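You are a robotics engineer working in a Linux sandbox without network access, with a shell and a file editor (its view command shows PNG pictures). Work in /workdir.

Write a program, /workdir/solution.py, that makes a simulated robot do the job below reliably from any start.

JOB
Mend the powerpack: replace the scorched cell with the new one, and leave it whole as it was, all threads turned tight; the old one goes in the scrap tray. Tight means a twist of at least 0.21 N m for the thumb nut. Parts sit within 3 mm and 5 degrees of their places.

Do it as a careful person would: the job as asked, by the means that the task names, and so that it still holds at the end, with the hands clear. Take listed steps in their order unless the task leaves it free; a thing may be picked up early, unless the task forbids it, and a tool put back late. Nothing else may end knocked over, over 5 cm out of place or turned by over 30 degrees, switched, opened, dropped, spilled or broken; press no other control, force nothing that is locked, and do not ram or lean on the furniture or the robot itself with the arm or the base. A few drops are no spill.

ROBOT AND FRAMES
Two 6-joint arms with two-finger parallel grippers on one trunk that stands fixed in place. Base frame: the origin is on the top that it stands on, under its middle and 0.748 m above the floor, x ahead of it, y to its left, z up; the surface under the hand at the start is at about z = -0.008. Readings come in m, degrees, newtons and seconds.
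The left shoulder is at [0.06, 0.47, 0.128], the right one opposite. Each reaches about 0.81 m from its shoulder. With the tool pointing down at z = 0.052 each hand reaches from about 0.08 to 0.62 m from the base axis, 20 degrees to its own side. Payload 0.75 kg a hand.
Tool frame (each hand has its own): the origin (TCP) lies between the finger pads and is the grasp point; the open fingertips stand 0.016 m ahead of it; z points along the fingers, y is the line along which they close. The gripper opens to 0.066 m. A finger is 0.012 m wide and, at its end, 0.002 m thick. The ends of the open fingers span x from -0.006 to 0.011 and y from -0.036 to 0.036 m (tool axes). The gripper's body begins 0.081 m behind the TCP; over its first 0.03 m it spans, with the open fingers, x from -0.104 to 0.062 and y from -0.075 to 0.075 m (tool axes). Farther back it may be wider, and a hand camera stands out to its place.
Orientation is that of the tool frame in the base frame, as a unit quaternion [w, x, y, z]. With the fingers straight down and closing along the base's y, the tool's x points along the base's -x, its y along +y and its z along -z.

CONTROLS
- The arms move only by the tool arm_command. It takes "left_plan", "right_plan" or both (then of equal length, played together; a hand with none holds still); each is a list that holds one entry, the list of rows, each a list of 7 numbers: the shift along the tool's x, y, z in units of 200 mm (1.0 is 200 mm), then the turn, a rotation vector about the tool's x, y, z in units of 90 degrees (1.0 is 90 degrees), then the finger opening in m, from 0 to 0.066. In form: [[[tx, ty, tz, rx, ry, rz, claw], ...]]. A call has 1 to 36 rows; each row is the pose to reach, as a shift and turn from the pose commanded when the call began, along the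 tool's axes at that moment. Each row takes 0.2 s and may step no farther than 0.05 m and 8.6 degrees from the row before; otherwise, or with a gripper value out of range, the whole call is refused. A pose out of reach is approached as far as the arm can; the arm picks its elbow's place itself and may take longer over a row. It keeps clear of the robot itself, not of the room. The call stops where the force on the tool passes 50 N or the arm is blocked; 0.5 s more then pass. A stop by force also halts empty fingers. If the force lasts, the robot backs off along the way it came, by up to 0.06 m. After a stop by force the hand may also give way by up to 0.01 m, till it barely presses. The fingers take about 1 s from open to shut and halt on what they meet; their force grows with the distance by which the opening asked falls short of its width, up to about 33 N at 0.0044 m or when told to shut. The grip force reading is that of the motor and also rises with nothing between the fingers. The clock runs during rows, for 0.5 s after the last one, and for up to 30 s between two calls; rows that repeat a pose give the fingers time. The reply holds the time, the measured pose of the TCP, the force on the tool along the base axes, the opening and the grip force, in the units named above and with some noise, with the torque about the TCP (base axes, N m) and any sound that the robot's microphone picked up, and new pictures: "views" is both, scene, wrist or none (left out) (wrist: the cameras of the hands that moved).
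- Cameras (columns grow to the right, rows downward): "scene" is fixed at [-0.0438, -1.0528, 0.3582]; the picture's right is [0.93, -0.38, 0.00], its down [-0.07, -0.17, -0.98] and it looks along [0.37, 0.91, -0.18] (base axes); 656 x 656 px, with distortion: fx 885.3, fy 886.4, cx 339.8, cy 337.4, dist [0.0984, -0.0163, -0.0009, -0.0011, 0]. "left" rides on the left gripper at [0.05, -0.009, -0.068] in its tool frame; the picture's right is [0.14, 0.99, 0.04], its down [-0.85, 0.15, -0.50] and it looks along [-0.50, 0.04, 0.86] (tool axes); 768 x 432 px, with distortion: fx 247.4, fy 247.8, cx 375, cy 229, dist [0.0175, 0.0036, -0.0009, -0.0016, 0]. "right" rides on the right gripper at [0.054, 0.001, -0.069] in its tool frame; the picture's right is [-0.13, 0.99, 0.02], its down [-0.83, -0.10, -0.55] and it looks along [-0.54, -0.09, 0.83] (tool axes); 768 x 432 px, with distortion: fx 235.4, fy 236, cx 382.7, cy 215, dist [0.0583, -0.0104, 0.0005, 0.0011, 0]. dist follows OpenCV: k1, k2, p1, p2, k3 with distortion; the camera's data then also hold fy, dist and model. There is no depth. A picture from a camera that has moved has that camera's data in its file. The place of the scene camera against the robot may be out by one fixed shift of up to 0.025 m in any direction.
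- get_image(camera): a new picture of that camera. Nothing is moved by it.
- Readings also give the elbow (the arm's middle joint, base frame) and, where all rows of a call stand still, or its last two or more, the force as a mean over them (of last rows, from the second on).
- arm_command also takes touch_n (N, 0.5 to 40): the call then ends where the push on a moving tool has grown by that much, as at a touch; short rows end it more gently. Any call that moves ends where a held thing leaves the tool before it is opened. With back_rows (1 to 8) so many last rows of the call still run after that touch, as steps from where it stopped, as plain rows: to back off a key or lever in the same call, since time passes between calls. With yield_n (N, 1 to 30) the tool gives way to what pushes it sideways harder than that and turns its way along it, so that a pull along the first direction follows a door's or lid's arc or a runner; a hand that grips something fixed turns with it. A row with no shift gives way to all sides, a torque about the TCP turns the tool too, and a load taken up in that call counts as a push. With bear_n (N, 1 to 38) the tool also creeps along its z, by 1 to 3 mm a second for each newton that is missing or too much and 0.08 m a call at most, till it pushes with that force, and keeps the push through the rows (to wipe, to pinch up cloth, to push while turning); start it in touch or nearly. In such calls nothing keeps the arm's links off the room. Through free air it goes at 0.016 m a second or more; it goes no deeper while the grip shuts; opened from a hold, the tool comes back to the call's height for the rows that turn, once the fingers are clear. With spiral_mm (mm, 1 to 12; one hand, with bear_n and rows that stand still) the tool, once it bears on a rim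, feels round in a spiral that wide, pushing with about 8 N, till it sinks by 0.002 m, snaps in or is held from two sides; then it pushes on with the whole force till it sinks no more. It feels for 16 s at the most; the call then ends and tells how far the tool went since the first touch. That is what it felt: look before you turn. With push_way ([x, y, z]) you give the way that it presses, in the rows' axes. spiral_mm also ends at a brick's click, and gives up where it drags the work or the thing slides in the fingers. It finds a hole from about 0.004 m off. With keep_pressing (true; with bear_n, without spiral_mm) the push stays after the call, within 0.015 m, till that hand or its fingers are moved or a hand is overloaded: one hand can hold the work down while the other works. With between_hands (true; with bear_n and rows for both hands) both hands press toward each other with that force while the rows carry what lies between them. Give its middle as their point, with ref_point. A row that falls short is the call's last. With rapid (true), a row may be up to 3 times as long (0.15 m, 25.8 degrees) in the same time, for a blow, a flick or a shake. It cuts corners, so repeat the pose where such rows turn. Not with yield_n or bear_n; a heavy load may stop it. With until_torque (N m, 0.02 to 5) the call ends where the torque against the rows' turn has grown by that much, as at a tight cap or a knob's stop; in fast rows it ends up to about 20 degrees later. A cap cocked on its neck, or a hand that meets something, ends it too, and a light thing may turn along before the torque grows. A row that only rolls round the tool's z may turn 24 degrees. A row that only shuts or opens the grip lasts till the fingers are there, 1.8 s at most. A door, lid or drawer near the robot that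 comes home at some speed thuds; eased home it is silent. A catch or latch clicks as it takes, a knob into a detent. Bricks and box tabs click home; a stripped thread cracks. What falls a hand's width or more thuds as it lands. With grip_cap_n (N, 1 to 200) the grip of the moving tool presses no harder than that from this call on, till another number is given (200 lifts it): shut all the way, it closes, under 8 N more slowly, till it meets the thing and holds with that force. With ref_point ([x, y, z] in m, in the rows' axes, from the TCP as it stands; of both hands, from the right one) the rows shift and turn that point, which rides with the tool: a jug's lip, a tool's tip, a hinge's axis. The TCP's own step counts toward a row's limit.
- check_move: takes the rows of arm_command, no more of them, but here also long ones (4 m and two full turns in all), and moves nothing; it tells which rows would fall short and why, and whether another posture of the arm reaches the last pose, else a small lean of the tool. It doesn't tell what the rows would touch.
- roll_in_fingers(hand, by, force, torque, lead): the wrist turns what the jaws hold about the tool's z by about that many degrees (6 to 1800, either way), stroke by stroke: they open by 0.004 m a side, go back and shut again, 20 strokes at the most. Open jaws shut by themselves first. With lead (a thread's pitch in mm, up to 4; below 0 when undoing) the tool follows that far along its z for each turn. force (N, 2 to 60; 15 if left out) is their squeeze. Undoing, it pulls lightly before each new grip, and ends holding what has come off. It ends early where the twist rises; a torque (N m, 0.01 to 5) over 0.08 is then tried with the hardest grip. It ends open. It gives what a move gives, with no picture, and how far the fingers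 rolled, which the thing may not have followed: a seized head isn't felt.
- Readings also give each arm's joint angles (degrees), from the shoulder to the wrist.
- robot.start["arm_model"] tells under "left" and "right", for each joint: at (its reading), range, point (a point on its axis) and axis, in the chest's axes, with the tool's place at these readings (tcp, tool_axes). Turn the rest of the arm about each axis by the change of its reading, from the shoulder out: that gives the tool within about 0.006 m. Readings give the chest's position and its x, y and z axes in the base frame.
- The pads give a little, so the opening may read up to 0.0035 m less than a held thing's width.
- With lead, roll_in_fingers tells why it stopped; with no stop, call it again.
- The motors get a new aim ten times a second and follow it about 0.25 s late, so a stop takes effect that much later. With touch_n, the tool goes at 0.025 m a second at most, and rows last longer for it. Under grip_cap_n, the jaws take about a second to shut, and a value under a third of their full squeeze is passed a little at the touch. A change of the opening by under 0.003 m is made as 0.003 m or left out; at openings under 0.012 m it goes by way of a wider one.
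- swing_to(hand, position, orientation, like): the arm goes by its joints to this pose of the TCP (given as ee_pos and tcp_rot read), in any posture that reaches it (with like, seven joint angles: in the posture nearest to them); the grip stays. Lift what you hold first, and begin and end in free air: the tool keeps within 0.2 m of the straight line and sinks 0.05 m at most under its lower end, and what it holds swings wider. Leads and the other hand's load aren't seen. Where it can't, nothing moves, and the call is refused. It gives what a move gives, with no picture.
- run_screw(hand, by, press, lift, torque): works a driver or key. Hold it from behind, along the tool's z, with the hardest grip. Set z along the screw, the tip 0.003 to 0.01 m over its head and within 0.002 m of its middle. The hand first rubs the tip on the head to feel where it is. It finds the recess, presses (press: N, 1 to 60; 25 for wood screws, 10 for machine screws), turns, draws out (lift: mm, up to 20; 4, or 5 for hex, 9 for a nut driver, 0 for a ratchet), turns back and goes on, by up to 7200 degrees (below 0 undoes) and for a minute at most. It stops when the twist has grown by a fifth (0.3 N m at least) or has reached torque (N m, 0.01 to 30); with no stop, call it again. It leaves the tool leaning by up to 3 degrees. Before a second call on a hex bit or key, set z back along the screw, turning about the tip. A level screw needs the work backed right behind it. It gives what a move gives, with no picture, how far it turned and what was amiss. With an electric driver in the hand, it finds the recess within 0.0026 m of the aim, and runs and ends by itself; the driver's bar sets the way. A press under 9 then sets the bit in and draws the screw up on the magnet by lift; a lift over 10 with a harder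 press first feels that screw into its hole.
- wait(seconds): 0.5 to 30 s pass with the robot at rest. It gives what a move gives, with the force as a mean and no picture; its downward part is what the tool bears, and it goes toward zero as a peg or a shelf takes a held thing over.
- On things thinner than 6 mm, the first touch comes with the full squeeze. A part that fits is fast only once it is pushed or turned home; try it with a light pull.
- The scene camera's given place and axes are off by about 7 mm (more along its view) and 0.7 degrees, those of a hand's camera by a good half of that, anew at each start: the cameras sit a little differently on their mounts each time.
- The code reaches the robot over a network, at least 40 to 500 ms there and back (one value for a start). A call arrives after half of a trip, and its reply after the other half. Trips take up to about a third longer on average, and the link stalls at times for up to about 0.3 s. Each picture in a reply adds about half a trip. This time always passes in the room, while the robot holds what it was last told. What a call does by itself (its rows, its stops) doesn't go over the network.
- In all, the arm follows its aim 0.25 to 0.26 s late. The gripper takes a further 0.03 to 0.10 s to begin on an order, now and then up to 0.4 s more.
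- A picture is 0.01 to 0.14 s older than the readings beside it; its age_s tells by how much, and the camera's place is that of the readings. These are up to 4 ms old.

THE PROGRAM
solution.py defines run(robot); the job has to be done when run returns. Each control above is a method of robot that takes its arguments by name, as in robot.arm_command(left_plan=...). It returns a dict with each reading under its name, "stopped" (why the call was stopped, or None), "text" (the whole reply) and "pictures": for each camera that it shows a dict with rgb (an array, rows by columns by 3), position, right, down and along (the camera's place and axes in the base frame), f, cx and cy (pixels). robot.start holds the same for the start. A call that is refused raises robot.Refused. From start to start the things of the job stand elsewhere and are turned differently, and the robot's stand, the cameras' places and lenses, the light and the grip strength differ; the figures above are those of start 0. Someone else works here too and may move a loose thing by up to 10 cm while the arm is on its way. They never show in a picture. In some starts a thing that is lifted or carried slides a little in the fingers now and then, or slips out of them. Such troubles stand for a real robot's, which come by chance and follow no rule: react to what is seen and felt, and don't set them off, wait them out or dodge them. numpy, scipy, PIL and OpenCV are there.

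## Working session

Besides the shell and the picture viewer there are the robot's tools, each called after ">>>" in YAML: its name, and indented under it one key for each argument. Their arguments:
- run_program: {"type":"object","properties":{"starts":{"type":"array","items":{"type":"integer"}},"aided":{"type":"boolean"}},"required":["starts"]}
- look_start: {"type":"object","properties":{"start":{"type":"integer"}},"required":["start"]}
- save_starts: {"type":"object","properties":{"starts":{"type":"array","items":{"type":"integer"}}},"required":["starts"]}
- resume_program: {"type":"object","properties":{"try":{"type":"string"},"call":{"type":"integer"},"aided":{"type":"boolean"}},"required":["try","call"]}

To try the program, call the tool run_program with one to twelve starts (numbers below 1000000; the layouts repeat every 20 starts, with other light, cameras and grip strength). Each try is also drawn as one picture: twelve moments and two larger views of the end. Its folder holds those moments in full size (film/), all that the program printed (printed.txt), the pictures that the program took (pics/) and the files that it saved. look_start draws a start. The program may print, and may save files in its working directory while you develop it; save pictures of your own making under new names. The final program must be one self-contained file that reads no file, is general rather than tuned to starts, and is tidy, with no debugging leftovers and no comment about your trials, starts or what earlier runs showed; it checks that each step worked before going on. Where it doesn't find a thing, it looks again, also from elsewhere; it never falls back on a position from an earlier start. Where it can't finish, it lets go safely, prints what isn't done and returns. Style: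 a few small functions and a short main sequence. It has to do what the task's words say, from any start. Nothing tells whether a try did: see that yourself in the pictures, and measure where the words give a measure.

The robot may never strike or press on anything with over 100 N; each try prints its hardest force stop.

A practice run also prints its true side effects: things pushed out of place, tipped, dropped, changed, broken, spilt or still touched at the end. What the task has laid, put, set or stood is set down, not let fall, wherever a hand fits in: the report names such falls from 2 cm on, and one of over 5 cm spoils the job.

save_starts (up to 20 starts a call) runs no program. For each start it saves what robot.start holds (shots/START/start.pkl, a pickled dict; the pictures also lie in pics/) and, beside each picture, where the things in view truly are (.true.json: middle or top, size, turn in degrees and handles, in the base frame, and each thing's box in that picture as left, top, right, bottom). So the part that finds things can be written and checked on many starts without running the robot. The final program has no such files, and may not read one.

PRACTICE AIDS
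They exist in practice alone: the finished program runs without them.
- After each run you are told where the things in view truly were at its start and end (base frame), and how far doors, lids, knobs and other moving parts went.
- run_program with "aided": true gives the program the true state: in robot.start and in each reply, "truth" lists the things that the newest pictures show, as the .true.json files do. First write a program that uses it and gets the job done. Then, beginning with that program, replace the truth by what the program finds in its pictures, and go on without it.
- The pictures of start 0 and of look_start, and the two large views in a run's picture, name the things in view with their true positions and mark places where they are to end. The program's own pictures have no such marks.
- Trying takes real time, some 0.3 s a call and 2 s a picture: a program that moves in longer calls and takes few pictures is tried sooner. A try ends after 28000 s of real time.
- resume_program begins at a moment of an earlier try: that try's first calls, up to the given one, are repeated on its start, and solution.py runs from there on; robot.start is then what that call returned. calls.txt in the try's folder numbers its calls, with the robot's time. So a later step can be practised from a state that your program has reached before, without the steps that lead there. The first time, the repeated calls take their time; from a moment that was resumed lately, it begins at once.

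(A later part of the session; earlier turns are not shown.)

```bash
cd /workdir; cat src/30_vision.py src/40_arm.py
```

```text
# ---------------------------------------------------------------- vision

STANDING = np.array([20 * MM, 20 * MM, 3 * MM, 0.5 * DEG, 0.5 * DEG, 20 * DEG])
ANYHOW = np.array([20 * MM] * 3 + [6 * DEG] * 3)

COLOURS = {  # hue and its spread in degrees, least saturation, range of brightness against the table
    "hood": (18, 25, 0.35, 0.2, 9), "tray": (0, 30, 0.35, 0.3, 9),
    "bar": (355, 25, 0.3, 0.3, 9), "pad": (52, 25, 0.3, 0.3, 9), "board": (222, 30, 0.4, 0.3, 9),
    "cell": (155, 35, 0.25, 0.15, 1.2), "old cell": (20, 40, 0.12, 0, 0.8), "handle": (0, 180, 0, 0, 0.6),
    "base": (0, 180, 0, 0, 0.7), "nut": (0, 180, 0, 0.7, 9),
}


class View:
    """One picture with its camera's pose, the table's colour in it and the bodies that block its sight."""

    def __init__(self, picture, T=None):
        self.picture, self.T, self.table, self.blinds, self.masks = picture, T, None, [], {}
        self.rgb = cv2.GaussianBlur(picture["rgb"].astype(np.float32), (0, 0), 0.7)
        self.dist = np.array(picture.get("dist", np.zeros(5)), float)
        self.focal = np.array([picture["f"], picture.get("fy", picture["f"])])
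        self.centre = np.array([picture["cx"], picture["cy"]])

    @property
    def eye(self):
        return self.T[:3, 3]

    def project(self, points):
        seen = (points - self.eye) @ self.T[:3, :3]
        depth = np.maximum(seen[..., 2], 1e-4)
        x, y = seen[..., 0] / depth, seen[..., 1] / depth
        k1, k2, p1, p2, _ = self.dist
        r = np.minimum(x * x + y * y, 3.5)
        grow = 1 + k1 * r + k2 * r * r + 2 * np.clip(p1 * y + p2 * x, -0.1, 0.1)
        return np.stack([x * grow + p2 * r, y * grow + p1 * r], -1) * self.focal + self.centre

    def read(self, image, points):
        return sample(image, self.project(points)[None])[0]

    def shows(self, points, bodies=()):
        pixels = self.project(points)
        shown = ((pixels > 4) & (pixels < np.array(self.rgb.shape[1::-1]) - 5)).all(-1)
        for body in self.blinds + list(bodies):
            shown[shown] = ~body.hides(self.eye, points[shown])
        return shown

    def edges_near(self, points, ways, reach):
        """For each model point: the normal, and the places and strengths of edges along it."""
        pixels = self.project(points)
        tangent = unit(self.project(points + 1e-4 * ways) - pixels)
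        normal = tangent[:, ::-1] * (1, -1)
        steps = np.arange(-reach - 2, reach + 3.0)
        grid = pixels[:, None] + steps[:, None] * normal[:, None]
        profile = np.log(sum(sample(self.rgb, grid + k * tangent[:, None]) for k in (-1.5, 0, 1.5)) / 3 + 30)
        slope = norm(profile[:, 2:] - profile[:, :-2], axis=2)
        a, b, c = slope[:, :-2], slope[:, 1:-1], slope[:, 2:]
        peak = (b > a) & (b >= c)
        offsets = steps[2:-2] + np.where(peak, (a - c) / np.minimum(a - 2 * b + c, -1e-6) / 2, 0)
        return normal, (pixels * normal).sum(1)[:, None] + offsets, peak * np.clip((b - 0.04) / 0.2, 0, 1)

    def fit(self, body, others=(), slack=STANDING, reaches=(9, 5, 3, 2)):
        """Draw the body's edges onto the picture's; returns the share of them that found support."""
        first, prior, weight = body.T, np.diag(slack ** -2.0), np.zeros(1)
        for reach in reaches:
            points, ways = body.outline(self.eye, 3 / self.focal[0])
            shown = self.shows(body.world(points), [body, *others])
            if shown.sum() < 10:
                return 0.0
            points, ways = points[shown], ways[shown]
            normal, places, strengths = self.edges_near(body.world(points), ways @ body.T[:3, :3].T, reach)
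            rows = np.arange(len(points))
            for spread in reach * np.array([0.6, 0.5, 0.4, 0.35]):
                nudged = body.world(points) + 1e-5 * np.r_[np.zeros((1, 3)), body.T[:3, :3].T][:, None]
                across = (self.project(nudged) * normal).sum(-1)
                slopes = (across[1:] - across[0]).T / 1e-5
                jacobian = np.c_[slopes, np.cross(points * body.size, slopes)] / (2 * spread)
                misses = (places - across[0][:, None]) / spread
                weights = strengths * np.exp(-misses ** 2 / 2)
                best = weights.argmax(1)
                miss, weight = misses[rows, best] / 2, weights[rows, best]
                step = np.linalg.solve(jacobian.T @ (jacobian * weight[:, None]) + prior,
                                       jacobian.T @ (weight * miss) - prior @ twist(inv(first) @ body.T))
                body.T = body.T @ pose(step[:3], step[3:])
        return weight.sum() / (len(weight) + 4)

    @cached_property
    def bare(self):
        """The mask of the bare table top."""
        tint = np.log((cv2.GaussianBlur(self.rgb, (0, 0), 0.8) + 5) / (self.table + 5))
        alike = (tint.std(2) < 0.045) & (tint.mean(2) > -0.8)
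        return cv2.morphologyEx(alike.astype(np.float32), cv2.MORPH_OPEN, np.ones((5, 5)))

    def coloured(self, kind):
        if kind not in self.masks:
            hue, spread, saturation, darkest, brightest = COLOURS[kind]
            hsv = cv2.cvtColor(self.rgb, cv2.COLOR_RGB2HSV)
            brightness = np.cbrt(((self.rgb + 5) / (self.table + 5)).prod(2))
            mask = ((np.abs(wrap(hsv[..., 0] - hue, 360)) <= spread) & (hsv[..., 1] >= saturation)
                    & (brightness > darkest) & (brightness < brightest))
            self.masks[kind] = np.pad((mask * (1 - self.bare))[1:-1, 1:-1], 1)
        return self.masks[kind]

    def colour_share(self, body, others=()):
        """How much of the body shows its colours; a body that is mostly hidden gets little."""
        shares = []
        for kind, points in body.patches():
            shown = self.shows(body.world(points), others)
            hits = self.read(self.coloured(kind), body.world(points))
            shares.append(hits[shown].sum() / max(shown.sum(), len(shown) / 2))
        return np.mean(shares)

    def match(self, body, guesses, others=(), slack=STANDING, by_colour=False):
        """Fit from each guess and move the body to the best outcome. Returns its score, 0 if none will do."""
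        outcomes = [(0.0, body.T)]
        for guess in guesses:
            body.T = guess
            edges = self.fit(body, others, slack)
            if edges > body.support:
                colours = self.colour_share(body, others) if by_colour else 1
                outcomes.append((edges * colours ** 0.3 * (colours > 0.25), body.T))
        score, body.T = max(outcomes, key=lambda outcome: outcome[0])
        return score

    def probes(self, body):
        """Groups of the body's points, each with the mask on which it should lie."""
        groups = [(self.coloured(kind), points) for kind, points in body.patches()]
        groups += [(1 - self.bare, body.filling()),
                   ((1 - groups[0][0] + 2 * self.bare) / 3, body.filling((5, 2, 2), 6 * MM))]
        return [(cv2.GaussianBlur(mask, (0, 0), 2) + 0.02, points) for mask, points in groups]

    def search(self, body, radius, rise):
        """The likeliest poses near the body's last place: trial poses climb onto its colours."""
        rest = flat(z=body.T[2, 3], yaw=yaw_of(body.T))
        probes = [(mask, carry(rest, points * body.size)) for mask, points in self.probes(body)]
        seeds = lattice(*(c + np.arange(-radius, radius, 0.008) for c in body.T[:2, 3]), [probes[0][1][:, 2].mean()])
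        seeds = seeds[self.shows(seeds) & (self.read(probes[0][0], seeds) > 0.4)]
        if not len(seeds):
            return []
        scores = np.zeros(400)
        trials = np.c_[CHANCE.choice(seeds, 400)[:, :2], CHANCE.uniform((-rise, 0), (rise, np.pi), (400, 2))]
        for stride in np.geomspace(1, 0.05, 40):
            tried, score = trials + CHANCE.normal(size=trials.shape) * (0.015, 0.015, 0, 0.4) * stride, 1
            x, y, z, yaw = tried.T[:, :, None]
            for mask, points in probes:
                places = x + 1j * y + points @ (1, 1j, 0) * np.exp(1j * yaw)
                score *= sample(mask, self.project(np.dstack([places.real, places.imag, z + points[:, 2]]))).mean(1)
            trials[score > scores], scores = tried[score > scores], np.maximum(score, scores)
        found = []
        while len(found) < 3 and scores.max() > 0.02:
            best = trials[scores.argmax()]
            found.append(flat(*best[:3], wrap(best[3], np.pi)) @ rest)
            scores[norm(trials[:, :2] - best[:2], axis=1) < 0.025] = 0
        return found

    def find(self, body, others=(), radius=0.15, slack=STANDING):
        """Seek the body at its last place and round it; returns the score."""
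        places = [T for T in self.search(body, radius, 0.75 * slack[2])
                  if all(other.distance(T[:3, 3]) > 5 * MM for other in others)]
        return self.match(body, [guess for T in [body.T] + places for guess in around(T)], others, slack, True)


def sample(image, pixels):
    pixels = np.clip(pixels, -9, 9999).astype(np.float32)
    return cv2.remap(image, pixels[..., 0], pixels[..., 1], cv2.INTER_LINEAR, borderMode=cv2.BORDER_REPLICATE)


def camera_pose(picture):
    axes = np.array([picture["right"], picture["down"], picture["along"]], float).T
    return pose(picture["position"], Rotation.from_matrix(axes).as_rotvec())


def around(T, spread=4 * MM):
    """The pose and four neighbours of it, as first guesses."""
    return [T] + [T @ flat(x * spread, y * spread) for x, y in product(ENDS, ENDS)]


# ---------------------------------------------------------------- arms

JOINTS = [0, 1, 3, 4, 5, 6]
SHOULDER, ROLL = np.eye(6)[[1, 5]]
REACH = 0.585
PRESS = 1.15 * DEG
SHAKE = np.array([0.7, 0.0, -1.2, 1.2, 1.5, 1.4]) * DEG


class Arm:
    """One arm: its kinematics, its calibration and its motions, in true poses."""

    def __init__(self, robot, side, lean):
        self.robot, self.side, self.lean, start = robot, side, lean, robot.start
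        model, chest = start["arm_model"][side], np.array(start["chest position"])
        self.zero = np.radians(model["at"])[JOINTS]
        self.limits = np.radians(model["range"])[JOINTS]
        self.limits[4, 0] = 8 * DEG  # the wrist cannot pass through its stretched pose
        self.points = np.array(model["point"])[JOINTS] + chest
        self.axes = unit(np.array(model["axis"])[JOINTS])
        self.tool = pose(model["tcp"] + chest, Rotation.from_matrix(np.array(model["tool_axes"]).T).as_rotvec())
        self.points[5], self.axes[5] = self.tool[:3, 3], self.tool[:3, 2] * np.sign(self.axes[5] @ self.tool[:3, 2])
        self.shoulder = self.points[1]
        self.inward = -np.sign(self.shoulder[1])
        self.errors, self.table_colour = np.zeros(15), None
        self.mount = inv(self.read_pose(start)) @ camera_pose(start["pictures"][side])
        self.claw, self.load, self.grip = OPEN, None, None
        self.note(start)
        self.aim = self.q

    def forward(self, q):
        """The tool's pose as the motors read it, and its Jacobian."""
        T, axes, points = np.eye(4), [], []
        for axis, point, angle in zip(self.axes, self.points, q - self.zero):
            axes.append(T[:3, :3] @ axis)
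            points.append(carry(T, point))
            hinge = pose(turn=axis * angle)
            hinge[:3, 3] = point - hinge[:3, :3] @ point
            T = T @ hinge
        T = T @ self.tool
        return T, np.c_[np.cross(axes, T[:3, 3] - points), axes].T

    def true(self, q):
        return pose(self.errors[6:9]) @ self.forward(q + self.errors[:6])[0]

    def camera(self, q):
        return self.true(q) @ pose(self.errors[9:12], self.errors[12:15]) @ self.mount

    def bearing(self, place):
        return np.arctan2(place[1] - self.shoulder[1], place[0] - self.shoulder[0])

    def out(self, turn, radius, z):
        """The place at that radius from the shoulder, turned from ahead toward the other arm."""
        return np.r_[self.shoulder[:2] + radius * np.array([np.cos(turn), self.inward * np.sin(turn)]), z]

    def wrist(self, T):
        """The way from the shoulder to the wrist."""
        return carry(T, (0, 0, -0.2)) - self.shoulder

    def within(self, T, z, radius=REACH):
        """The pose at that height, with the wrist drawn in to the radius, or as the arm's length demands."""
        T = flat(z=z - T[2, 3]) @ T
        wrist = self.wrist(T)
        span = np.clip(norm(wrist[:2]), 0.2, min(radius, np.sqrt(REACH ** 2 - wrist[2] ** 2)))
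        return flat(*(unit(wrist[:2]) * span - wrist[:2])) @ T

    def joints(self, T, margin=2 * DEG):
        """The joint readings that put the hand truly at T, or None."""
        goal, bearing = pose(-self.errors[6:9]) @ T, self.bearing(T[:3, 3])
        roll = wrap(bearing - np.arctan2(-T[0, 1], T[1, 1]))
        q = np.array([self.inward * bearing, 0.3, 1.2, 0, 1.5, self.inward * roll])
        for _ in range(16):
            now, jacobian = self.forward(q)
            miss = gap_between(now, goal)
            if np.abs(miss).max() < 1e-5:
                q -= self.errors[:6]
                return q if (np.abs(q - self.limits.mean(1)) < np.ptp(self.limits, axis=1) / 2 - margin).all() else None
            step = np.linalg.solve(jacobian.T @ jacobian + 1e-7 * np.eye(6), jacobian.T @ miss)
            q += step * min(1, 0.6 / np.abs(step).max())
        return None

    def solve(self, T):
        q = self.joints(T)
        if q is None:
            raise Trouble(f"the {self.side} hand cannot reach {T[:3, 3].round(3)}")
        return q

    def read_pose(self, reply):
        w, x, y, z = reply[self.side + "_tcp_rot"]
        return pose(reply[self.side + "_ee_pos"], Rotation.from_quat([x, y, z, w]).as_rotvec())

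    def note(self, reply):
        """Take in the readings; the tool's place sharpens the coarse joint angles."""
        q = np.radians(reply[self.side + "_joint angles"])[JOINTS]
        now, jacobian = self.forward(q)
        trust = np.repeat([10.0, 1.2], 3)
        self.q = q + np.linalg.lstsq(np.r_[jacobian * trust[:, None], np.eye(6)],
                                     np.r_[gap_between(now, self.read_pose(reply)) * trust, np.zeros(6)], rcond=None)[0]
        self.reply, self.gap = reply, reply[self.side + "_finger_gap"]

    @property
    def hand(self):
        return self.true(self.q)

    def play(self, aims, claws=None, **options):
        """Command the joint aims, one a row."""
        claws = np.clip(claws or [self.claw] * len(aims), 0, OPEN).tolist()
        self.claw = claws[-1]
        for first in range(0, len(aims), 36):
            batch, origin = aims[first:first + 36], inv(self.forward(self.aim)[0])
            steps = [twist(origin @ self.forward(q)[0]) / np.repeat([0.2, np.pi / 2], 3) for q in batch]
            plan = [[step.tolist() + [claw] for step, claw in zip(steps, claws[first:])]]
            self.note(self.robot.arm_command(**{self.side + "_plan": plan}, **options))
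            self.aim = batch[-1]
            why = self.reply["stopped"] or "out of reach" * ("out of reach" in self.reply["text"])
            if why:
                self.anchor()
                raise Stopped(why)

    def anchor(self):
        """Command the present pose in absolute terms, since rows only give steps."""
        self.aim, T = self.q, self.forward(self.q)[0]
        x, y, z, w = Rotation.from_matrix(T[:3, :3]).as_quat().tolist()
        self.note(self.robot.swing_to(hand=self.side, position=T[:3, 3].tolist(), orientation=[w, x, y, z]))

    def set_claw(self, opening):
        self.play([self.poised()] * 3, [self.claw, opening, opening])

    def lead(self, q, ways=0.0):
        """How far the aims lie off joints that move these ways, by their sag and their friction."""
        radius = norm(self.forward(q)[0][:2, 3] - self.shoulder[:2])
        return np.radians(np.array([0, 0.33 - 3.5 * radius, -0.5, 0.06, 0.1, 0])
                          + np.array([0.13, 0.3 + 1.65 * radius, 0.5, 0.15, 0.25, 0.1]) * ways)

    def poised(self):
        """The aim that leaves every joint in the middle of its friction."""
        return self.q + self.lead(self.q)

    def steady(self, bear=0.0):
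        """The present aim, but for the shoulder: it bears down by a share of its friction."""
        return self.aim + SHOULDER * (self.q + self.lead(self.q, bear) - self.aim)

    def rests(self):
        """Whether something bears the hand up."""
        return self.aim[1] - self.steady(1)[1] > 0.5 * DEG

    def follow(self, path, pace=0.03):
        """Go along joint waypoints, easing in and out; pace is about the metres a row."""
        path = np.vstack([np.linspace(a, b, 8) for a, b in zip([self.q, *path], path)])
        steps = np.array([self.forward(a)[1] @ (b - a) for a, b in zip(path, path[1:])])
        marks = np.r_[0, np.cumsum(np.maximum(norm(steps[:, :3], axis=1), 0.32 * norm(steps[:, 3:], axis=1)) + 1e-9)]
        speeds = []
        while sum(speeds) < marks[-1]:
            speeds.insert(len(speeds) // 2, min(pace, 0.003 * (len(speeds) + 1)))
        along = np.cumsum(speeds) / sum(speeds) * marks[-1]
        lead, last, aims = np.clip(self.aim - self.q, self.lead(self.q, -1), self.lead(self.q, 1)), self.q, []
        for q in np.array([np.interp(along, marks, column) for column in path.T]).T:
            lead = lead + (self.lead(q, np.sign(q - last)) - lead) * np.minimum(0.6, np.abs(q - last) / (0.4 * DEG))
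            aims.append(q + lead)
            last = q
        self.play(aims + aims[-1:])

    def slide(self, T):
        """Go slowly and in a straight line."""
        count = int(norm(self.hand[:3, 3] - T[:3, 3]) / 0.02) + 1
        self.follow([self.solve(between(self.hand, T, k / count)) for k in range(1, count + 1)], 0.008)

    def look(self):
        view = View(self.robot.get_image(camera=self.side)["pictures"][self.side])
        view.q, view.gap = self.q, self.gap
        if self.load:
            self.load.T = self.hand @ self.grip
        return self.place(view)

    def place(self, view):
        """Give the view its pose by the present calibration."""
        view.T, view.table = self.camera(view.q), self.table_colour
        view.blinds = [Body("fingers", self.true(view.q), pieces=fingers(view.gap)[0])]
        return view

    def hover(self, goal, height):
        """The goal's joints with only the shoulder raised."""
        return self.solve(goal) - SHOULDER * height / norm(goal[:2, 3] - self.shoulder[:2])

    def landing(self, goal, point):
        """The joints at which the shoulder alone brings the hand's point to its goal's height."""
        q = self.q.copy()
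        for _ in range(3):
            now = carry(self.true(q), point)
            q[1] += (now[2] - carry(goal, point)[2]) / norm(now[:2] - self.shoulder[:2])
        return q

    def settle(self, goal, point=(0, 0, 0), tolerance=0.5 * MM, tries=6):
        """Shake the sticky joints into place, so that lowering the shoulder alone leads to the goal."""
        target, lead, middle = self.solve(goal), self.lead(self.q), self.poised()
        for attempt in range(tries):
            q = self.landing(goal, point)
            now, jacobian = self.true(q), self.forward(q + self.errors[:6])[1]
            jacobian[:3] += np.cross(jacobian[3:].T, now[:3, :3] @ point).T
            miss = gap_between(now @ pose(point), goal @ pose(point))
            if norm(miss[3:5]) > 0.9 * DEG and attempt < tries - 3 or norm(miss[:2]) > 3 * MM:
                wanted, moving = target, SHAKE != 0
            else:
                wanted = q + np.r_[0, 0, 0, np.linalg.solve(jacobian[[0, 1, 5], 3:], miss[[0, 1, 5]])]
                moving = np.abs(wanted - q) * (0, 0, 0, 0.2, 0.2, 0.1) > tolerance
            if not moving.any():
                return
            middle = np.where(moving, wanted + lead, middle)
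            self.play([middle + moving * SHAKE * (-1) ** k * (1 - k / 9) for k in range(10)])
            lead += moving * 0.3 * (wanted - self.q)

    def dip(self, goal, point=(0, 0, 0), press=-0.5 * DEG):
        """Lower the shoulder alone to the goal's height, or till the hand rests; press is an angle beyond."""
        start = self.steady()
        end = self.steady(1) + self.landing(goal, point) - self.q + press * SHOULDER
        for _ in range(4):
            self.play([*np.linspace(start, end, int(abs(end[1] - start[1]) / (0.4 * DEG)) + 2), end])
            missing = self.landing(goal, point) - self.q
            if missing[1] < 0.1 * DEG or self.rests():
                return
            start, end = end, end + missing

    def wiggle(self):
        """Circle and twist the hand a little with the wrist."""
        t = np.arange(36)
        shifts = np.array([5 * MM * np.cos(t), 5 * MM * np.sin(t), 2.5 * DEG * np.sin(0.62 * t)])
        turns = np.linalg.solve(self.forward(self.q)[1][[0, 1, 5], 3:], shifts * np.minimum(t, 35 - t).clip(0, 10) / 10)
        self.play(self.aim + np.pad(turns.T, ((0, 0), (3, 0))))
```

```bash
cd /workdir; cat src/45_calib.py src/50_bench.py src/55_survey.py
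```

```text
# ---------------------------------------------------------------- calibration

DOUBTS = np.r_[np.array([2, 1, 1.5, 3, 3, 3]) * DEG, np.array([3, 3, 3, 1.2, 0.5, 0.5]) * MM, [0.3 * DEG] * 3,
               0.1, 0.1, 0.01, 0.5, 0.05]


def place_camera(arm, views):
    """Place the camera on the hand by the outline of the fingers in its pictures."""
    shifts = []
    for view in views:
        bare, outcomes = View(view.picture, arm.mount), []
        for guess in around(np.eye(4), 3 * MM):
            tips = Body("fingers", guess, pieces=fingers(view.gap)[1])
            outcomes.append((bare.fit(tips, slack=np.repeat([2.5 * MM, 0.25 * DEG], 3)), *twist(tips.T)))
        shifts.append(max(outcomes)[1:])
    arm.mount = inv(pose(*np.median(shifts, axis=0).reshape(2, 3))) @ arm.mount


def table_colour(views):
    """The colour of the table top, which is bluish."""
    ground = lattice(np.arange(0.2, 0.44, 0.01), np.arange(-0.55, 0.55, 0.01), [0])
    colours = np.vstack([view.read(view.rgb, ground)[view.shows(ground)] for view in views])
    blueness = (colours[:, 2] + 5) / (colours[:, 0] + 5)
    return np.median(colours[blueness > np.quantile(blueness, 0.25)], axis=0)


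def adjust(arm, pack, sightings, measure):
    """Choose the arm's errors so that its sightings agree; with measure, the pack's place and size too."""
    first, middle = level(pack.T, 0), flat(z=0.1)
    doubts = DOUBTS[:20 if measure else 15]

    def misses(x):
        arm.errors, found = x[:15], [x / doubts]
        if measure:
            pack.T, pack.size = first @ flat(*x[15:19]), 1 + x[19]
        for q, seen in sightings:
            seen = flat(*seen[:3, 3] * (pack.size - 1)) @ seen @ middle
            noise = np.repeat([0.5 * MM, 0.25 * DEG], 3) * max(norm(seen[:3, 3]) / 0.25, 1) ** 2
            found.append(twist(inv(pack.T @ middle) @ arm.camera(q) @ seen) / noise)
        return np.concatenate(found)

    left = misses(least_squares(misses, 0 * doubts, x_scale=doubts, loss="soft_l1", f_scale=2).x)
    return norm(left[len(doubts):].reshape(-1, 6), axis=1)


def calibrate(arm, pack, views, measure, seek=False):
    """Calibrate the arm on those views that show the pack, leaving out the ones that disagree."""
    found = []
    for view in map(arm.place, views):
        ghost = copy(pack)
        score = view.find(ghost, (), 0.35, ANYHOW) if seek else view.match(ghost, around(pack.T), (), ANYHOW)
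        found += [(score, view, ghost.T)] * bool(score)
    if seek and measure and found:
        pack.T = max(found, key=lambda outcome: outcome[0])[2]
    sightings = []
    for _, view, T in found:
        seen = inv(view.T) @ T @ flat(yaw=np.pi * (T[:3, 0] @ pack.T[:3, 0] < 0))
        sightings.append((view.q, flat(*seen[:3, 3] * (1 / pack.size - 1)) @ seen))
    while len(sightings) >= 2:
        misses = adjust(arm, pack, sightings, measure)
        if misses.max() < 6:
            return
        del sightings[misses.argmax()]
    raise Trouble(f"the {arm.side} camera does not see the pack")


# ---------------------------------------------------------------- the bench

ROOM = 0.022
VOXEL = 0.01
AXES = np.arange(-0.15, 0.8, VOXEL), np.arange(-0.63, 0.631, VOXEL), np.arange(0, 0.5, VOXEL)
HAND = MM * np.vstack([lattice(*map(np.linspace, *box)) for box in (  # corners and counts of points
    ((-25, -75, -110), (25, 75, -77), (4, 10, 2)), ((-35, -35, -220), (35, 35, -140), (2, 2, 3)),
    ((-104, -22, -145), (-45, 22, -95), (4, 3, 2)), ((40, -15, -80), (62, 15, -56), (2, 2, 2)),
    ((-20, -60, -55), (26, 60, -36), (3, 7, 2)), ((-12, -38, -15), (16, 38, -15), (2, 5, 1)),
    ((-3, -24, 0), (11, 24, 15), (2, 3, 2)))])
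HOLDS = {  # the height at which a thing is pinched, its width there, the opening, its symmetry, the play along it
    "bar": (8.5, 36, 52, 1, 65), "pad": (10, 36, 52, 1, 65), "board": (5.5, 40, 56, 1, 65),
    "hood": (83, 56, 70, 1, 40), "handle": (23, 24, 42, 1, 46), "pack": (130, 24, 46, 1, 0),
    "nut": (11.5, 27, 36, 8, 0), "cell": (52, 18, 40, 18, 0), "old cell": (52, 18, 40, 18, 0),
}


def roomiest(options, room, enough=ROOM):
    """The first of the options that has room enough, or else the one with the most."""
    most, choice = 2 * MM, None
    for option in options:
        gap = room(option)
        if gap >= enough:
            return option
        if gap > most:
            most, choice = gap, option
    if choice is None:
        raise Trouble("there is no room for the hand")
    return choice


def least(gaps):
    """The least of the gaps, not looking past the first that is shut."""
    smallest = np.inf
    for gap in gaps:
        smallest = min(smallest, gap)
        if gap < 2 * MM:
            break
    return smallest


def hold_on(part, lean=0.0, shift=0.0, turn=0.0):
    """The hand's pose in the frame of the part that it holds."""
    pinch = down((shift, 0, HOLDS[part.kind][0] * part.size * MM), turn, lean)
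    return pinch @ flat(0 if part.kind == "nut" else -3 * MM, 0, -8 * MM)


class Bench:
    """The arms, the known things on the table, and a map of all else that stands there."""

    def __init__(self, robot):
        self.arms = self.left, self.right = Arm(robot, "left", 0), Arm(robot, "right", 25 * DEG)
        self.pack, self.tray, self.new, self.old = Pack(), Body("tray"), Body("cell"), None
        self.things, self.fixtures, self.clutter, self.origin = [], [], None, None

    @property
    def table(self):
        return self.pack.T[2, 3] if self.origin is None else self.origin[2, 3]

    def others(self, *bodies):
        return [thing for thing in self.things if thing not in bodies]

    def carve(self, views):
        """Map the clutter: space is free where two views show bare table through it."""
        feet = [flat(*(arm.shoulder + arm.errors[6:9])[:2]) for arm in self.arms]
        self.fixtures = [Body("mast", pose(self.right.errors[6:9] / 2))] + [Body("arm's foot", T) for T in feet]
        ground = lattice(*AXES[:2], [self.table])
        heights = np.full((len(views), len(ground)), 1.0)
        for (view, height), z in product(zip(views, heights), AXES[2][28::-2]):
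            free = view.read(view.bare, ground + (0, 0, z)) > 0.9
            free[free] = view.shows(ground[free] + (0, 0, z), self.things[1:] + self.fixtures[:1])
            height[free] = z
        heights = np.sort(heights, axis=0)[1]
        for thing in self.things + self.fixtures:
            box = thing.filling((2, 2, 2), 0.025)
            heights[((thing.local(ground) > box[0]) & (thing.local(ground) < box[-1])).all(1)] = 0
        heights = np.pad(heights.reshape(len(AXES[0]), -1)[1:-1, 1:-1], 1, constant_values=1)
        self.clutter = distance_transform_edt(AXES[2] >= heights[..., None], VOXEL) - VOXEL / 2

    def room(self, points, *skip):
        """How near the points come to anything that stands on the table."""
        voxels = (points - (AXES[0][0], AXES[1][0], self.table)) / VOXEL
        return min([map_coordinates(self.clutter, voxels.T, order=1, mode="nearest").min()]
                   + [thing.distance(points) for thing in self.others(*skip) + self.fixtures])

    def floor_room(self, thing, T):
        return self.room(carry(T, thing.filling((10, 3, 2), 0) * thing.size), thing)

    def hand_room(self, arm, T, *skip):
        """The room round the hand at T; it counts as less near the table and the ends of the arm's reach."""
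        wrist, points = arm.wrist(T), carry(T, HAND)
        spare = min(ROOM + 1.3 * (REACH - norm(wrist)), norm(wrist[:2]) - 0.17,
                    points[HAND[:, 2] < -0.03, 2].min() - self.table + ROOM / 2)
        return min(spare, self.room(points, *skip)) if spare > 0 and arm.joints(T, 8 * DEG) is not None else 0

    def access(self, arm, hold, part, T, *skip):
        """The hand's room to hold the part at T, and T turned for it, facing away from the shoulder if it can."""
        count, best = HOLDS[part.kind][3], (0, T)
        options = [T @ flat(yaw=2 * np.pi * k / count) for k in range(count)]
        for option in sorted(options, key=lambda option: (option @ hold)[:2, 0] @ (T[:2, 3] - arm.shoulder[:2])):
            if best[0] < ROOM and abs((option @ hold)[2, 1]) < 0.2:
                gap = self.hand_room(arm, option @ hold, part, *skip)
                best = (gap, option) if gap > best[0] else best
        return best

    def spot(self, part, *users):
        """A free place for the part, well away from the pack, that suits each pair of arm and hold."""
        places = lattice(np.arange(0.04, 0.6, 0.02), np.arange(-0.52, 0.53, 0.015), [self.table],
                         np.radians([0] if HOLDS[part.kind][3] > 1 else range(-150, 31, 30)))
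        arms = {arm for arm, _ in users}
        for arm in arms:
            radii = norm(places[:, :2] - arm.shoulder[:2], axis=1)
            places = places[(radii > 0.24) & (radii < (0.48 if len(arms) == 1 else 0.57 + 0.2 * arm.lean))]
        places = places[np.argsort(0.03 * np.abs(places[:, 3]) - places[:, 1] + 0.1 * np.abs(places[:, 0] - 0.36))]

        def gaps(T):
            yield self.floor_room(part, T)
            yield from (self.access(*user, part, T)[0] for user in users)

        return self.access(*users[0], part, roomiest((flat(*place) for place in places), lambda T: least(gaps(T))))[1]

    def travel(self, arm, goal):
        """Rise, swing across at the lowest height that is clear, and come down to the goal."""
        start, points = arm.hand, HAND
        if arm.load:
            points = np.r_[HAND, carry(arm.grip, arm.load.filling((10, 3, 3), 0) * arm.load.size - (0, 0, 0.012))]
        low = max(start[2, 3], goal[2, 3])

        def swing(z, radius):
            ends = (start, REACH), (start, radius), (goal, radius), (goal, REACH)
            return [arm.joints(arm.within(T, z, span), 0) for T, span in ends]

        def room(way):
            path = swing(*way)
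            if any(q is None for q in path):
                return 0
            path = [q for a, b in zip(path, path[1:]) for q in np.linspace(a, b, int(norm(a - b) / 0.07) + 1)]
            return max(self.room(np.vstack([carry(arm.true(q), points) for q in path]), arm.load), way[0] / 100)

        way = roomiest([(z, radius) for radius in (REACH, 0.36, 0.28) for z in np.arange(low, max(low + MM, 0.35), 0.03)], room)
        up, back = ([arm.solve(arm.within(T, z)) for z in np.arange(T[2, 3], way[0], 0.03)[1:]] for T in (start, goal))
        arm.follow(up + swing(*way) + back[::-1] + [arm.solve(goal)])

    def park(self, *arms):
        for arm in arms:
            rest = down(arm.out(0, 0.25, 0.3))
            if norm(gap_between(arm.hand, rest)[:3]) > 0.04:
                self.travel(arm, rest)

    def view(self, arm, point, yaw, height=0.11, lean=0.0):
        """Look at the point from above, facing along yaw, from as near as there is room."""
        self.park(*(other for other in self.arms if other is not arm))
        arm.claw = 0 if arm.load else OPEN
        T = down(point, yaw, lean) @ flat(height / 4, 0, -height)
        options = (arm.within(flat(*point, turn) @ flat(*-point) @ T, T[2, 3] + rise, norm(arm.wrist(T)[:2]) - draw)
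                   for draw, rise, turn in lattice((0, 0.03, 0.06, 0.1, 0.15), (0, 0.03, 0.06, 0.1), (0, 0.4, -0.4)))
        self.travel(arm, roomiest(options, lambda option: self.hand_room(arm, option)))
        return arm.look()


# ---------------------------------------------------------------- finding things

SWEEP = np.array([(0.32, turn, 90, -12) for turn in (-5, 15, 35, 55, 75)]
                 + [(0.22, 90, 90, 0), (0.32, 75, 30, 15), (0.32, 75, -25, 20), (0.32, 50, 20, 20), (0.32, 30, 0, 0)])
CLOSE_UPS = np.radians([(0, 0), (60, 10), (110, -10), (150, 0), (30, -15), (0, 20), (-40, 15), (-80, -5), (-140, 0)])


def sweep(arm):
    """Pictures from high above the table; each time from slightly different places."""
    views = []
    for radius, turn, facing, lean in SWEEP * (CHANCE.uniform(0.97, 1.08), DEG, DEG, DEG):
        arm.follow([arm.solve(down(arm.out(turn, radius, 0.32), arm.inward * (turn + facing), lean))])
        views.append(arm.look())
    arm.follow([arm.solve(down(arm.out(0, 0.25, 0.3)))])
    place_camera(arm, views)
    arm.table_colour = table_colour(views)
    return views


def discover(bench, body, views):
    """Put the body where most of the views agree that it stands."""
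    found = []
    for view in views:
        body.T = flat(0.3, -0.05, bench.table)
        found.append((view.find(body, bench.things, 0.4), body.T))
    votes = [sum(score for score, other in found if apart(T, other) < 0.02) + own for own, T in found]
    if max(votes) < 1:
        raise Trouble(f"the {body.kind} is not to be seen")
    body.T = level(found[np.argmax(votes)][1], bench.table)
    bench.things.append(body)


def survey(bench):
    """Calibrate both arms on the pack, find the tray and the new cell, and map the rest."""
    left, right, pack = bench.left, bench.right, bench.pack
    for arm in bench.arms:
        arm.anchor()
        arm.follow([arm.solve(T) for T in (arm.within(arm.hand, 0.32, 0.3), down(arm.out(0, 0.25, 0.3)))])
    rights, lefts = sweep(right), sweep(left)
    pack.T, bench.things = flat(0.3, 0.05), [pack]
    for seek in (True, False):
        calibrate(left, pack, lefts, True, seek)
    bench.carve(list(map(left.place, lefts)))
    top = pack.world((0, 0, 0.1))
    lefts += [bench.view(left, top, left.bearing(top) + turn, 0.13, lean) for turn, lean in CLOSE_UPS]
    calibrate(left, pack, lefts, True)
    for seek in (True, False):
        calibrate(right, pack, rights, False, seek)
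    pack.T = pack.T @ flat(yaw=np.pi * (np.cos(yaw_of(pack.T) - left.bearing(top)) < 0))
    for part in pack.parts + [bench.new]:
        part.size = pack.size
    views = [*map(left.place, lefts), *map(right.place, rights)]
    for body in (bench.tray, bench.new):
        discover(bench, body, views)
    bench.carve(views)
    bench.origin = pack.T


def locate(bench, arm, body):
    """Look at a thing from close by; if it is not at its place, look round for it."""
    for _ in range(3):
        body.T = level(body.T, bench.table)
        last, top = body.T, body.world(body.filling().max(0) * (0, 0, 0.8))
        yaw = arm.bearing(top)
        if body.kind in HOLDS:
            yaw = yaw_of(bench.access(arm, hold_on(body, arm.lean), body, last)[1])
        views = (bench.view(arm, top, yaw + turn, height) for turn, height in ((0, 0.11), (0, 0.2), (2, 0.2), (-2, 0.2)))
        view = next((view for view in views if view.find(body, bench.others(body))), None)
        if view is None:
            break
        body.T = upright(body)
        if apart(body.T, last) < 0.015:
            return view
    raise Trouble(f"the {body.kind} is not to be seen")


def upright(body):
    """The body's pose without the tilt that a fit leaves, its top kept in place."""
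    top = flat(z=body.filling().max(0)[2] * body.size)
    return level(body.T @ top) @ inv(top)


def find_scorched(bench):
    """The one cell of the pack whose sleeve is not green."""
    pack, arm = bench.pack, bench.left
    locate(bench, arm, pack)
    middle = pack.world((0, 0, 0.06))
    for side in ENDS:
        view = bench.view(arm, middle, yaw_of(pack.T) + side * np.pi / 2)
        shares = [view.colour_share(Body("cell", pack.seat(cell), pack.size)) for cell in pack.cells]
        least, next_least = sorted(shares)[:2]
        if least < 0.5 * next_least:
            return pack.cells[np.argmin(shares)]
    raise Trouble("no scorched cell is to be seen")
```

```bash
cd /workdir; cat src/60_skills.py src/70_job.py
```

```text
# ---------------------------------------------------------------- handling

IN_HAND = np.array([1.5 * MM, 3 * MM, 1.5 * MM, 1 * DEG, 1.5 * DEG, 2 * DEG])
IN_SEAT = np.array([2 * MM, 2 * MM, 1.5 * MM, 0.5 * DEG, 0.5 * DEG, 10 * DEG])
PECKS = MM * np.r_[[(0, 0)], ring(1.5, corners=6), ring(2.8, corners=9)]
TIGHT = 0.45


def holds(arm, part):
    return arm.claw == 0 and abs(arm.gap / MM + 1 - HOLDS[part.kind][1] * part.size) < 3.5


def grasp(bench, arm, part, hold):
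    """Come down on the part, after a last look, and shut the fingers on it."""
    last, pack = part.T, copy(bench.pack)
    arm.claw = HOLDS[part.kind][2] * part.size * MM
    bench.travel(arm, arm.true(arm.hover(last @ hold, 0.042)))
    view = arm.look()
    if part in pack.parts:
        pack.stack([other for other in pack.parts if other is not part])
        shifts = lattice([0], [0], (0, 3 * MM, 6 * MM), (0, 0.26, -0.26))[:9 if part in pack.nuts else 1]
        view.match(part, [last @ flat(*shift) for shift in shifts], [pack], IN_SEAT)
    elif not view.find(part, bench.others(part)) or apart(part.T, last) > 0.012:
        raise Trouble(f"the {part.kind} has moved")
    part.T = upright(part)
    if HOLDS[part.kind][3] > 1:
        part.T = flat(*part.T[:3, 3], yaw_of(last) + wrap(yaw_of(part.T) - yaw_of(last), np.pi / 4) * (part in pack.nuts))
    goal = part.T @ hold
    arm.follow([arm.hover(goal, 0.034)])
    arm.settle(goal)
    arm.dip(goal)
    if arm.hand[2, 3] > goal[2, 3] + 7 * MM:
        raise Trouble(f"the fingers do not get round the {part.kind}")
    arm.set_claw(0)
    if not holds(arm, part):
        raise Trouble(f"the fingers missed the {part.kind}")


def check_load(arm, *others):
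    """Make sure that the load is in the fingers, and see how it sits there."""
    if not holds(arm, arm.load):
        raise Trouble(f"the {arm.load.kind} has slipped out")
    view = arm.look()
    view.match(arm.load, around(arm.load.T, 2 * MM), others, IN_HAND)
    arm.grip = inv(arm.hand) @ arm.load.T
    return view


def lift(bench, arm):
    """Raise the load slowly, and clear of the studs if it is over the pack."""
    T, pack = arm.hand @ arm.grip, bench.pack
    over = pack.distance(level(T, bench.table)[:3, 3]) < 0.01
    rise = bench.table + (STUD_TOP * pack.size + 20 if over else 40) * MM - T[2, 3]
    if rise > 0 and over:
        arm.slide(flat(z=rise) @ arm.hand)
    elif rise > 0:
        arm.follow([arm.hover(arm.hand, rise)], 0.008)
    check_load(arm)


def set_down(arm, T, tolerance):
    """Lower the load till it rests, and let go if that is at T's height."""
    goal = T @ inv(arm.grip)
    for depth in np.arange(0, tolerance, 4 * MM):
        arm.dip(flat(z=-depth) @ goal, press=PRESS)
        if arm.rests():
            break
    if not arm.rests() or abs(arm.hand[2, 3] - goal[2, 3]) > tolerance:
        raise Trouble(f"the {arm.load.kind} does not come to rest where it should")
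    arm.load.T = level(arm.hand @ arm.grip, T[2, 3])
    let_go(arm)


def let_go(arm):
    part, arm.load = arm.load, None
    arm.set_claw(HOLDS[part.kind][2] * part.size * MM if part else max(arm.gap + 0.011, 0.036))


def lay(bench, arm, T):
    bench.travel(arm, arm.true(arm.hover(T @ inv(arm.grip), 0.04)))
    check_load(arm)
    arm.follow([arm.hover(T @ inv(arm.grip), 0.03)])
    set_down(arm, T, 0.012)


def at_seat(bench, part, way):
    """The part's pose in its seat, turned as the hand faces there: for a nut, ready to turn it that way."""
    T = bench.pack.seat(part)
    bearing = bench.left.bearing(T[:3, 3])
    roll = -way * 143 * DEG if part.kind == "nut" else wrap(yaw_of(T) + np.pi * (part.home[0] < 0) - bearing)
    return flat(*T[:3, 3], bearing + np.clip(roll, -167 * DEG, 167 * DEG))


def pick_up(bench, arm, hold, part):
    """Pick the part up from the table."""
    part.T = bench.access(arm, hold, part, part.T)[1]
    grasp(bench, arm, part, hold)
    arm.load, arm.grip = part, inv(arm.hand) @ part.T
    lift(bench, arm)


def fetch(bench, arm, part):
    """Take the part from the table; where the arm cannot get at it, it is first moved by any hand and hold."""
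    plain = arm, hold_on(part, arm.lean)
    shifts = np.unique(np.linspace(-1, 1, 5) * HOLDS[part.kind][4] * MM)
    ways = [hold_on(part, *way) for way in product(np.radians([25, 0, -25, 45, -45]), shifts, (0, np.pi))]
    ways.sort(key=lambda hold: round(abs(hold[0, 3]) / 0.025))
    for _ in range(3):
        nearer = min(bench.arms, key=lambda other: norm(part.T[:3, 3] - other.shoulder) - 0.15 * (other is arm))
        locate(bench, nearer, part)
        if bench.access(*plain, part, part.T)[0] > ROOM / 3:
            return pick_up(bench, *plain, part)
        helper, hold = roomiest([(other, way) for way in ways for other in bench.arms],
                                lambda user: bench.access(*user, part, part.T)[0])
        pick_up(bench, helper, hold, part)
        lay(bench, helper, bench.spot(part, (helper, hold), plain))
    raise Trouble(f"the {arm.side} hand cannot get at the {part.kind}")


def take_out(bench, part):
    """Take the part off the pack."""
    arm, pack = bench.left, bench.pack
    locate(bench, arm, pack)
    part.T = at_seat(bench, part, 1)
    grasp(bench, arm, part, hold_on(part))
    if part in pack.nuts:
        unscrew(arm, part, pack.seat(part))
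    pack.stack([other for other in pack.parts if other is not part])
    bench.things.append(part)
    arm.load, arm.grip = part, inv(arm.hand) @ part.T
    lift(bench, arm)


def stroke(arm, way, height, step, **stop):
    """Turn the nut as far as the wrist goes, while the shoulder bears toward that height."""
    start = arm.steady(np.clip((arm.hand[2, 3] - height) / (1.5 * MM), -0.7, 1.6))
    end = start + (way * 157.5 * DEG - start[5]) * ROLL
    arm.play([*np.linspace(start, end, int(norm(end - start) / step) + 2), end], **stop)


def regrip(arm, way):
    """Open, roll back by whole flats of the nut, and shut again."""
    start = arm.steady()
    flats = int((165 * DEG + way * start[5]) / (45 * DEG))
    back = [start - way * k * 22.5 * DEG * ROLL for k in range(2 * flats + 1)]
    arm.play([start] * 2 + back + back[-1:] * 2, [0, 0] + [arm.gap + 0.01] * (len(back) + 1) + [0])


def unscrew(arm, nut, seat):
    """Turn the gripped nut off its thread, the hand rising with it."""
    thread = 6.2 * MM * nut.size - np.clip(nut.T[2, 3] - seat[2, 3] - 2 * MM, 0, 3 * MM)
    for count, height in enumerate(arm.hand[2, 3] + np.minimum(0.9 * MM * np.arange(1, 11), thread)):
        if count:
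            regrip(arm, 1)
        stroke(arm, 1, height, 23 * DEG)
    nut.T = flat(*arm.hand[:2, 3], nut.T[2, 3] + thread, yaw_of(arm.hand) + np.pi)


def twist_home(arm):
    """Turn on in small steps; True once the nut bears a twist well over the one asked for."""
    for _ in range(min(10, int((172 * DEG + arm.q[5]) / (4 * DEG)))):
        arm.play([arm.poised() - 4 * DEG * ROLL] * 3)
        if arm.reply[arm.side + "_wrist_torque"][2] > TIGHT:
            return True
    return False


def tighten(arm, lowest):
    """Screw the gripped nut down, the hand following it to that height, and let go."""
    for height in np.maximum(arm.hand[2, 3] - 0.9 * MM * np.arange(1, 15), lowest):
        try:
            stroke(arm, -1, height, 15 * DEG, until_torque=0.3)
        except Stopped:
            if twist_home(arm):
                return let_go(arm)
        regrip(arm, -1)
    raise Trouble("the nut does not come tight")


def enter(arm, pack, entry, bores):
    """Bring the load to where its bores meet their guides, and feel round till it sinks in."""
    for shift in PECKS:
        goal, point = flat(*shift) @ entry @ inv(arm.grip), carry(arm.grip, bores.mean(0))
        arm.follow([arm.hover(goal, 0.012)])
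        arm.settle(goal, point)
        arm.dip(goal, point, PRESS)
        if len(bores) > 1 and arm.hand[2, 3] > goal[2, 3] - 5 * MM:
            arm.wiggle()
        check_load(arm, pack)
        if (carry(entry, bores) - carry(arm.load.T, bores))[:, 2].min() > 3.2 * MM:
            return
    raise Trouble(f"the {arm.load.kind} does not slip into place")


def aim_at_seat(bench, part):
    """Hold the load over its seat and return the seat's pose as it is seen from there."""
    arm, pack = bench.left, bench.pack
    over = flat(z=((STUD_TOP - part.home[1]) * pack.size + 28) * MM)
    bench.travel(arm, over @ at_seat(bench, part, -1) @ inv(arm.grip))
    view = check_load(arm)
    if part not in pack.layers:
        view.match(pack, around(pack.T, 3 * MM), [part])
        pack.T = upright(pack)
    return at_seat(bench, part, -1)


def mount(bench, part):
    """Fetch the part and slip it into its seat; a nut is left in the fingers, at the start of its thread."""
    arm, pack = bench.left, bench.pack
    locate(bench, arm, pack)
    fetch(bench, arm, part)
    seat = aim_at_seat(bench, part)
    depth, guide = 96 * (part.kind == "hood"), 27.5 if part.kind == "cell" else STUD_TOP
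    bores = np.array([(x, 0, depth) for x in (STUDS if part in pack.layers else [0])]) * MM * pack.size
    entry = flat(z=(guide - depth - part.home[1]) * MM * pack.size) @ seat
    if part.kind in ("hood", "cell"):
        arm.settle(level(seat, arm.load.T[2, 3] - 5 * MM) @ inv(arm.grip), arm.grip[:3, 3])
        arm.slide(flat(z=0.02) @ entry @ inv(arm.grip))
    enter(arm, pack, entry, bores)
    if part not in pack.nuts:
        arm.slide(flat(z=8 * MM) @ seat @ inv(arm.grip))
        set_down(arm, seat, 4.5 * MM)
    arm.load = None
    bench.things.remove(part)
    pack.stack(pack.parts + [part])


def free_hand(bench, arm):
    """After a mishap, lay aside what the hand still holds, or see where its load has got to."""
    part, pack = arm.load, bench.pack
    if part and holds(arm, part):
        lift(bench, arm)
        return lay(bench, arm, bench.spot(part, (arm, inv(arm.grip))))
    if arm.claw == 0:
        let_go(arm)
    if part:
        part.T = level(arm.hand @ arm.grip, bench.table)
        if part.home and apart(part.T, pack.seat(part)) < 0.008:
            bench.things.remove(part)
            pack.stack(pack.parts + [part])
        else:
            locate(bench, arm, part)


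# ---------------------------------------------------------------- the job

def work_place(bench):
    """The nearest place for the pack where the left hand has room to work on all of it."""
    arm, pack, ghost = bench.left, bench.pack, copy(bench)
    ghost.pack = copy(pack)
    reaches = [(pack.layers[3], 0, 0.17), (pack.layers[0], 0, 0), *product(pack.cells[::5], [0], (0.15, 0)),
               *product(pack.nuts, [0], [0.06]), *product(pack.nuts, np.linspace(-1, 1, 7), [0])]

    def room(T):
        ghost.pack.T = T
        hands = (flat(z=z) @ at_seat(ghost, part, way) @ hold_on(part) for part, way, z in reaches)
        gap = least(bench.hand_room(arm, hand, pack) for hand in hands)
        return gap and min(gap, *(bench.floor_room(pack, between(pack.T, T, k / 4)) * (2 - k / 4) for k in range(1, 5)))

    shifts = lattice(0.02 * np.arange(-6, 7), 0.02 * np.arange(-4, 10), [0], 15 * DEG * np.arange(-4, 5))
    shifts = shifts[np.argsort(norm(shifts * (1, 1, 1, 0.08), axis=1))]
    return roomiest((flat(x, y) @ pack.T @ flat(yaw=turn) for x, y, _, turn in shifts), room)


def slide_pack(bench, T):
    """Slide the pack along the table by its handle; it is too heavy to be lifted."""
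    arm, pack = bench.left, bench.pack
    for _ in range(3):
        locate(bench, arm, pack)
        if norm(gap_between(pack.T, T) * (1, 1, 0, 0, 0, 0.1)) < 0.014:
            return
        grasp(bench, arm, pack, hold_on(pack))
        arm.slide(level(T, pack.T[2, 3] + 8 * MM) @ inv(pack.T) @ arm.hand)
        arm.dip(T @ hold_on(pack))
        let_go(arm)
        pack.T = level(T, pack.T[2, 3])
    raise Trouble("the pack does not slide to its place")


def bring_pack_into_reach(bench):
    slide_pack(bench, work_place(bench))


def put_pack_back(bench):
    slide_pack(bench, bench.origin)


def take_off(bench, part, *helpers):
    if part in bench.pack.parts:
        place = bench.spot(part, *((arm, hold_on(part, arm.lean)) for arm in (bench.left, *helpers)))
        take_out(bench, part)
        lay(bench, bench.left, place)


def scrap_old_cell(bench):
    def in_tray(arm):
        floor = level(bench.tray.T, bench.table + 3 * MM)
        places = (bench.access(arm, hold_on(old, arm.lean), old, floor @ flat(x), bench.tray) for x in (0, 0.025, -0.025))
        return max(places, key=lambda place: min(place[0], ROOM))

    old = bench.old = bench.old or find_scorched(bench)
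    old.kind = "old cell"
    arm = max(bench.arms, key=lambda arm: min(in_tray(arm)[0], ROOM))
    if arm is bench.left and old in bench.pack.parts:
        take_out(bench, old)
    else:
        take_off(bench, old, arm)
        fetch(bench, arm, old)
    locate(bench, arm, bench.tray)
    lay(bench, arm, in_tray(arm)[1])
    locate(bench, arm, bench.tray)
    if bench.tray.distance(old.world((0, 0, 0.01))):
        raise Trouble("the old cell is not in the tray")


def fit_new_cell(bench):
    bench.new.home = bench.old.home
    put_on(bench, bench.new)


def put_on(bench, part):
    arm, pack = bench.left, bench.pack
    if part not in pack.parts:
        mount(bench, part)
    if part in pack.nuts:
        if not holds(arm, part):
            locate(bench, arm, pack)
            part.T = at_seat(bench, part, -1)
            grasp(bench, arm, part, hold_on(part))
        tighten(arm, (pack.seat(part) @ hold_on(part))[2, 3])


def clear_hands(bench):
    bench.park(*bench.arms)


def attempt(bench, step, *parts):
    """Do a step, beginning it anew after a mishap; True once it has worked."""
    for _ in range(5):
        try:
            for arm in bench.arms:
                free_hand(bench, arm)
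            step(bench, *parts)
            return True
        except (Trouble, bench.left.robot.Refused) as trouble:
            print(f"{title(step, *parts)}: {trouble}")
    return False


def title(step, *parts):
    return " ".join(step.__name__.split("_") + [part.kind for part in parts])


def run(robot):
    bench = Bench(robot)
    nuts, layers = bench.pack.nuts, bench.pack.layers
    steps = [(survey,), (bring_pack_into_reach,),
             *[(take_off, part) for part in nuts + layers[::-1]],
             (scrap_old_cell,), (fit_new_cell,),
             *[(put_on, part) for part in layers + nuts[::-1]],
             (put_pack_back,), (clear_hands,)]
    while steps and attempt(bench, *steps[0]):
        del steps[0]
    if steps:
        print("Not done:", ", ".join(title(*step) for step in steps))
```

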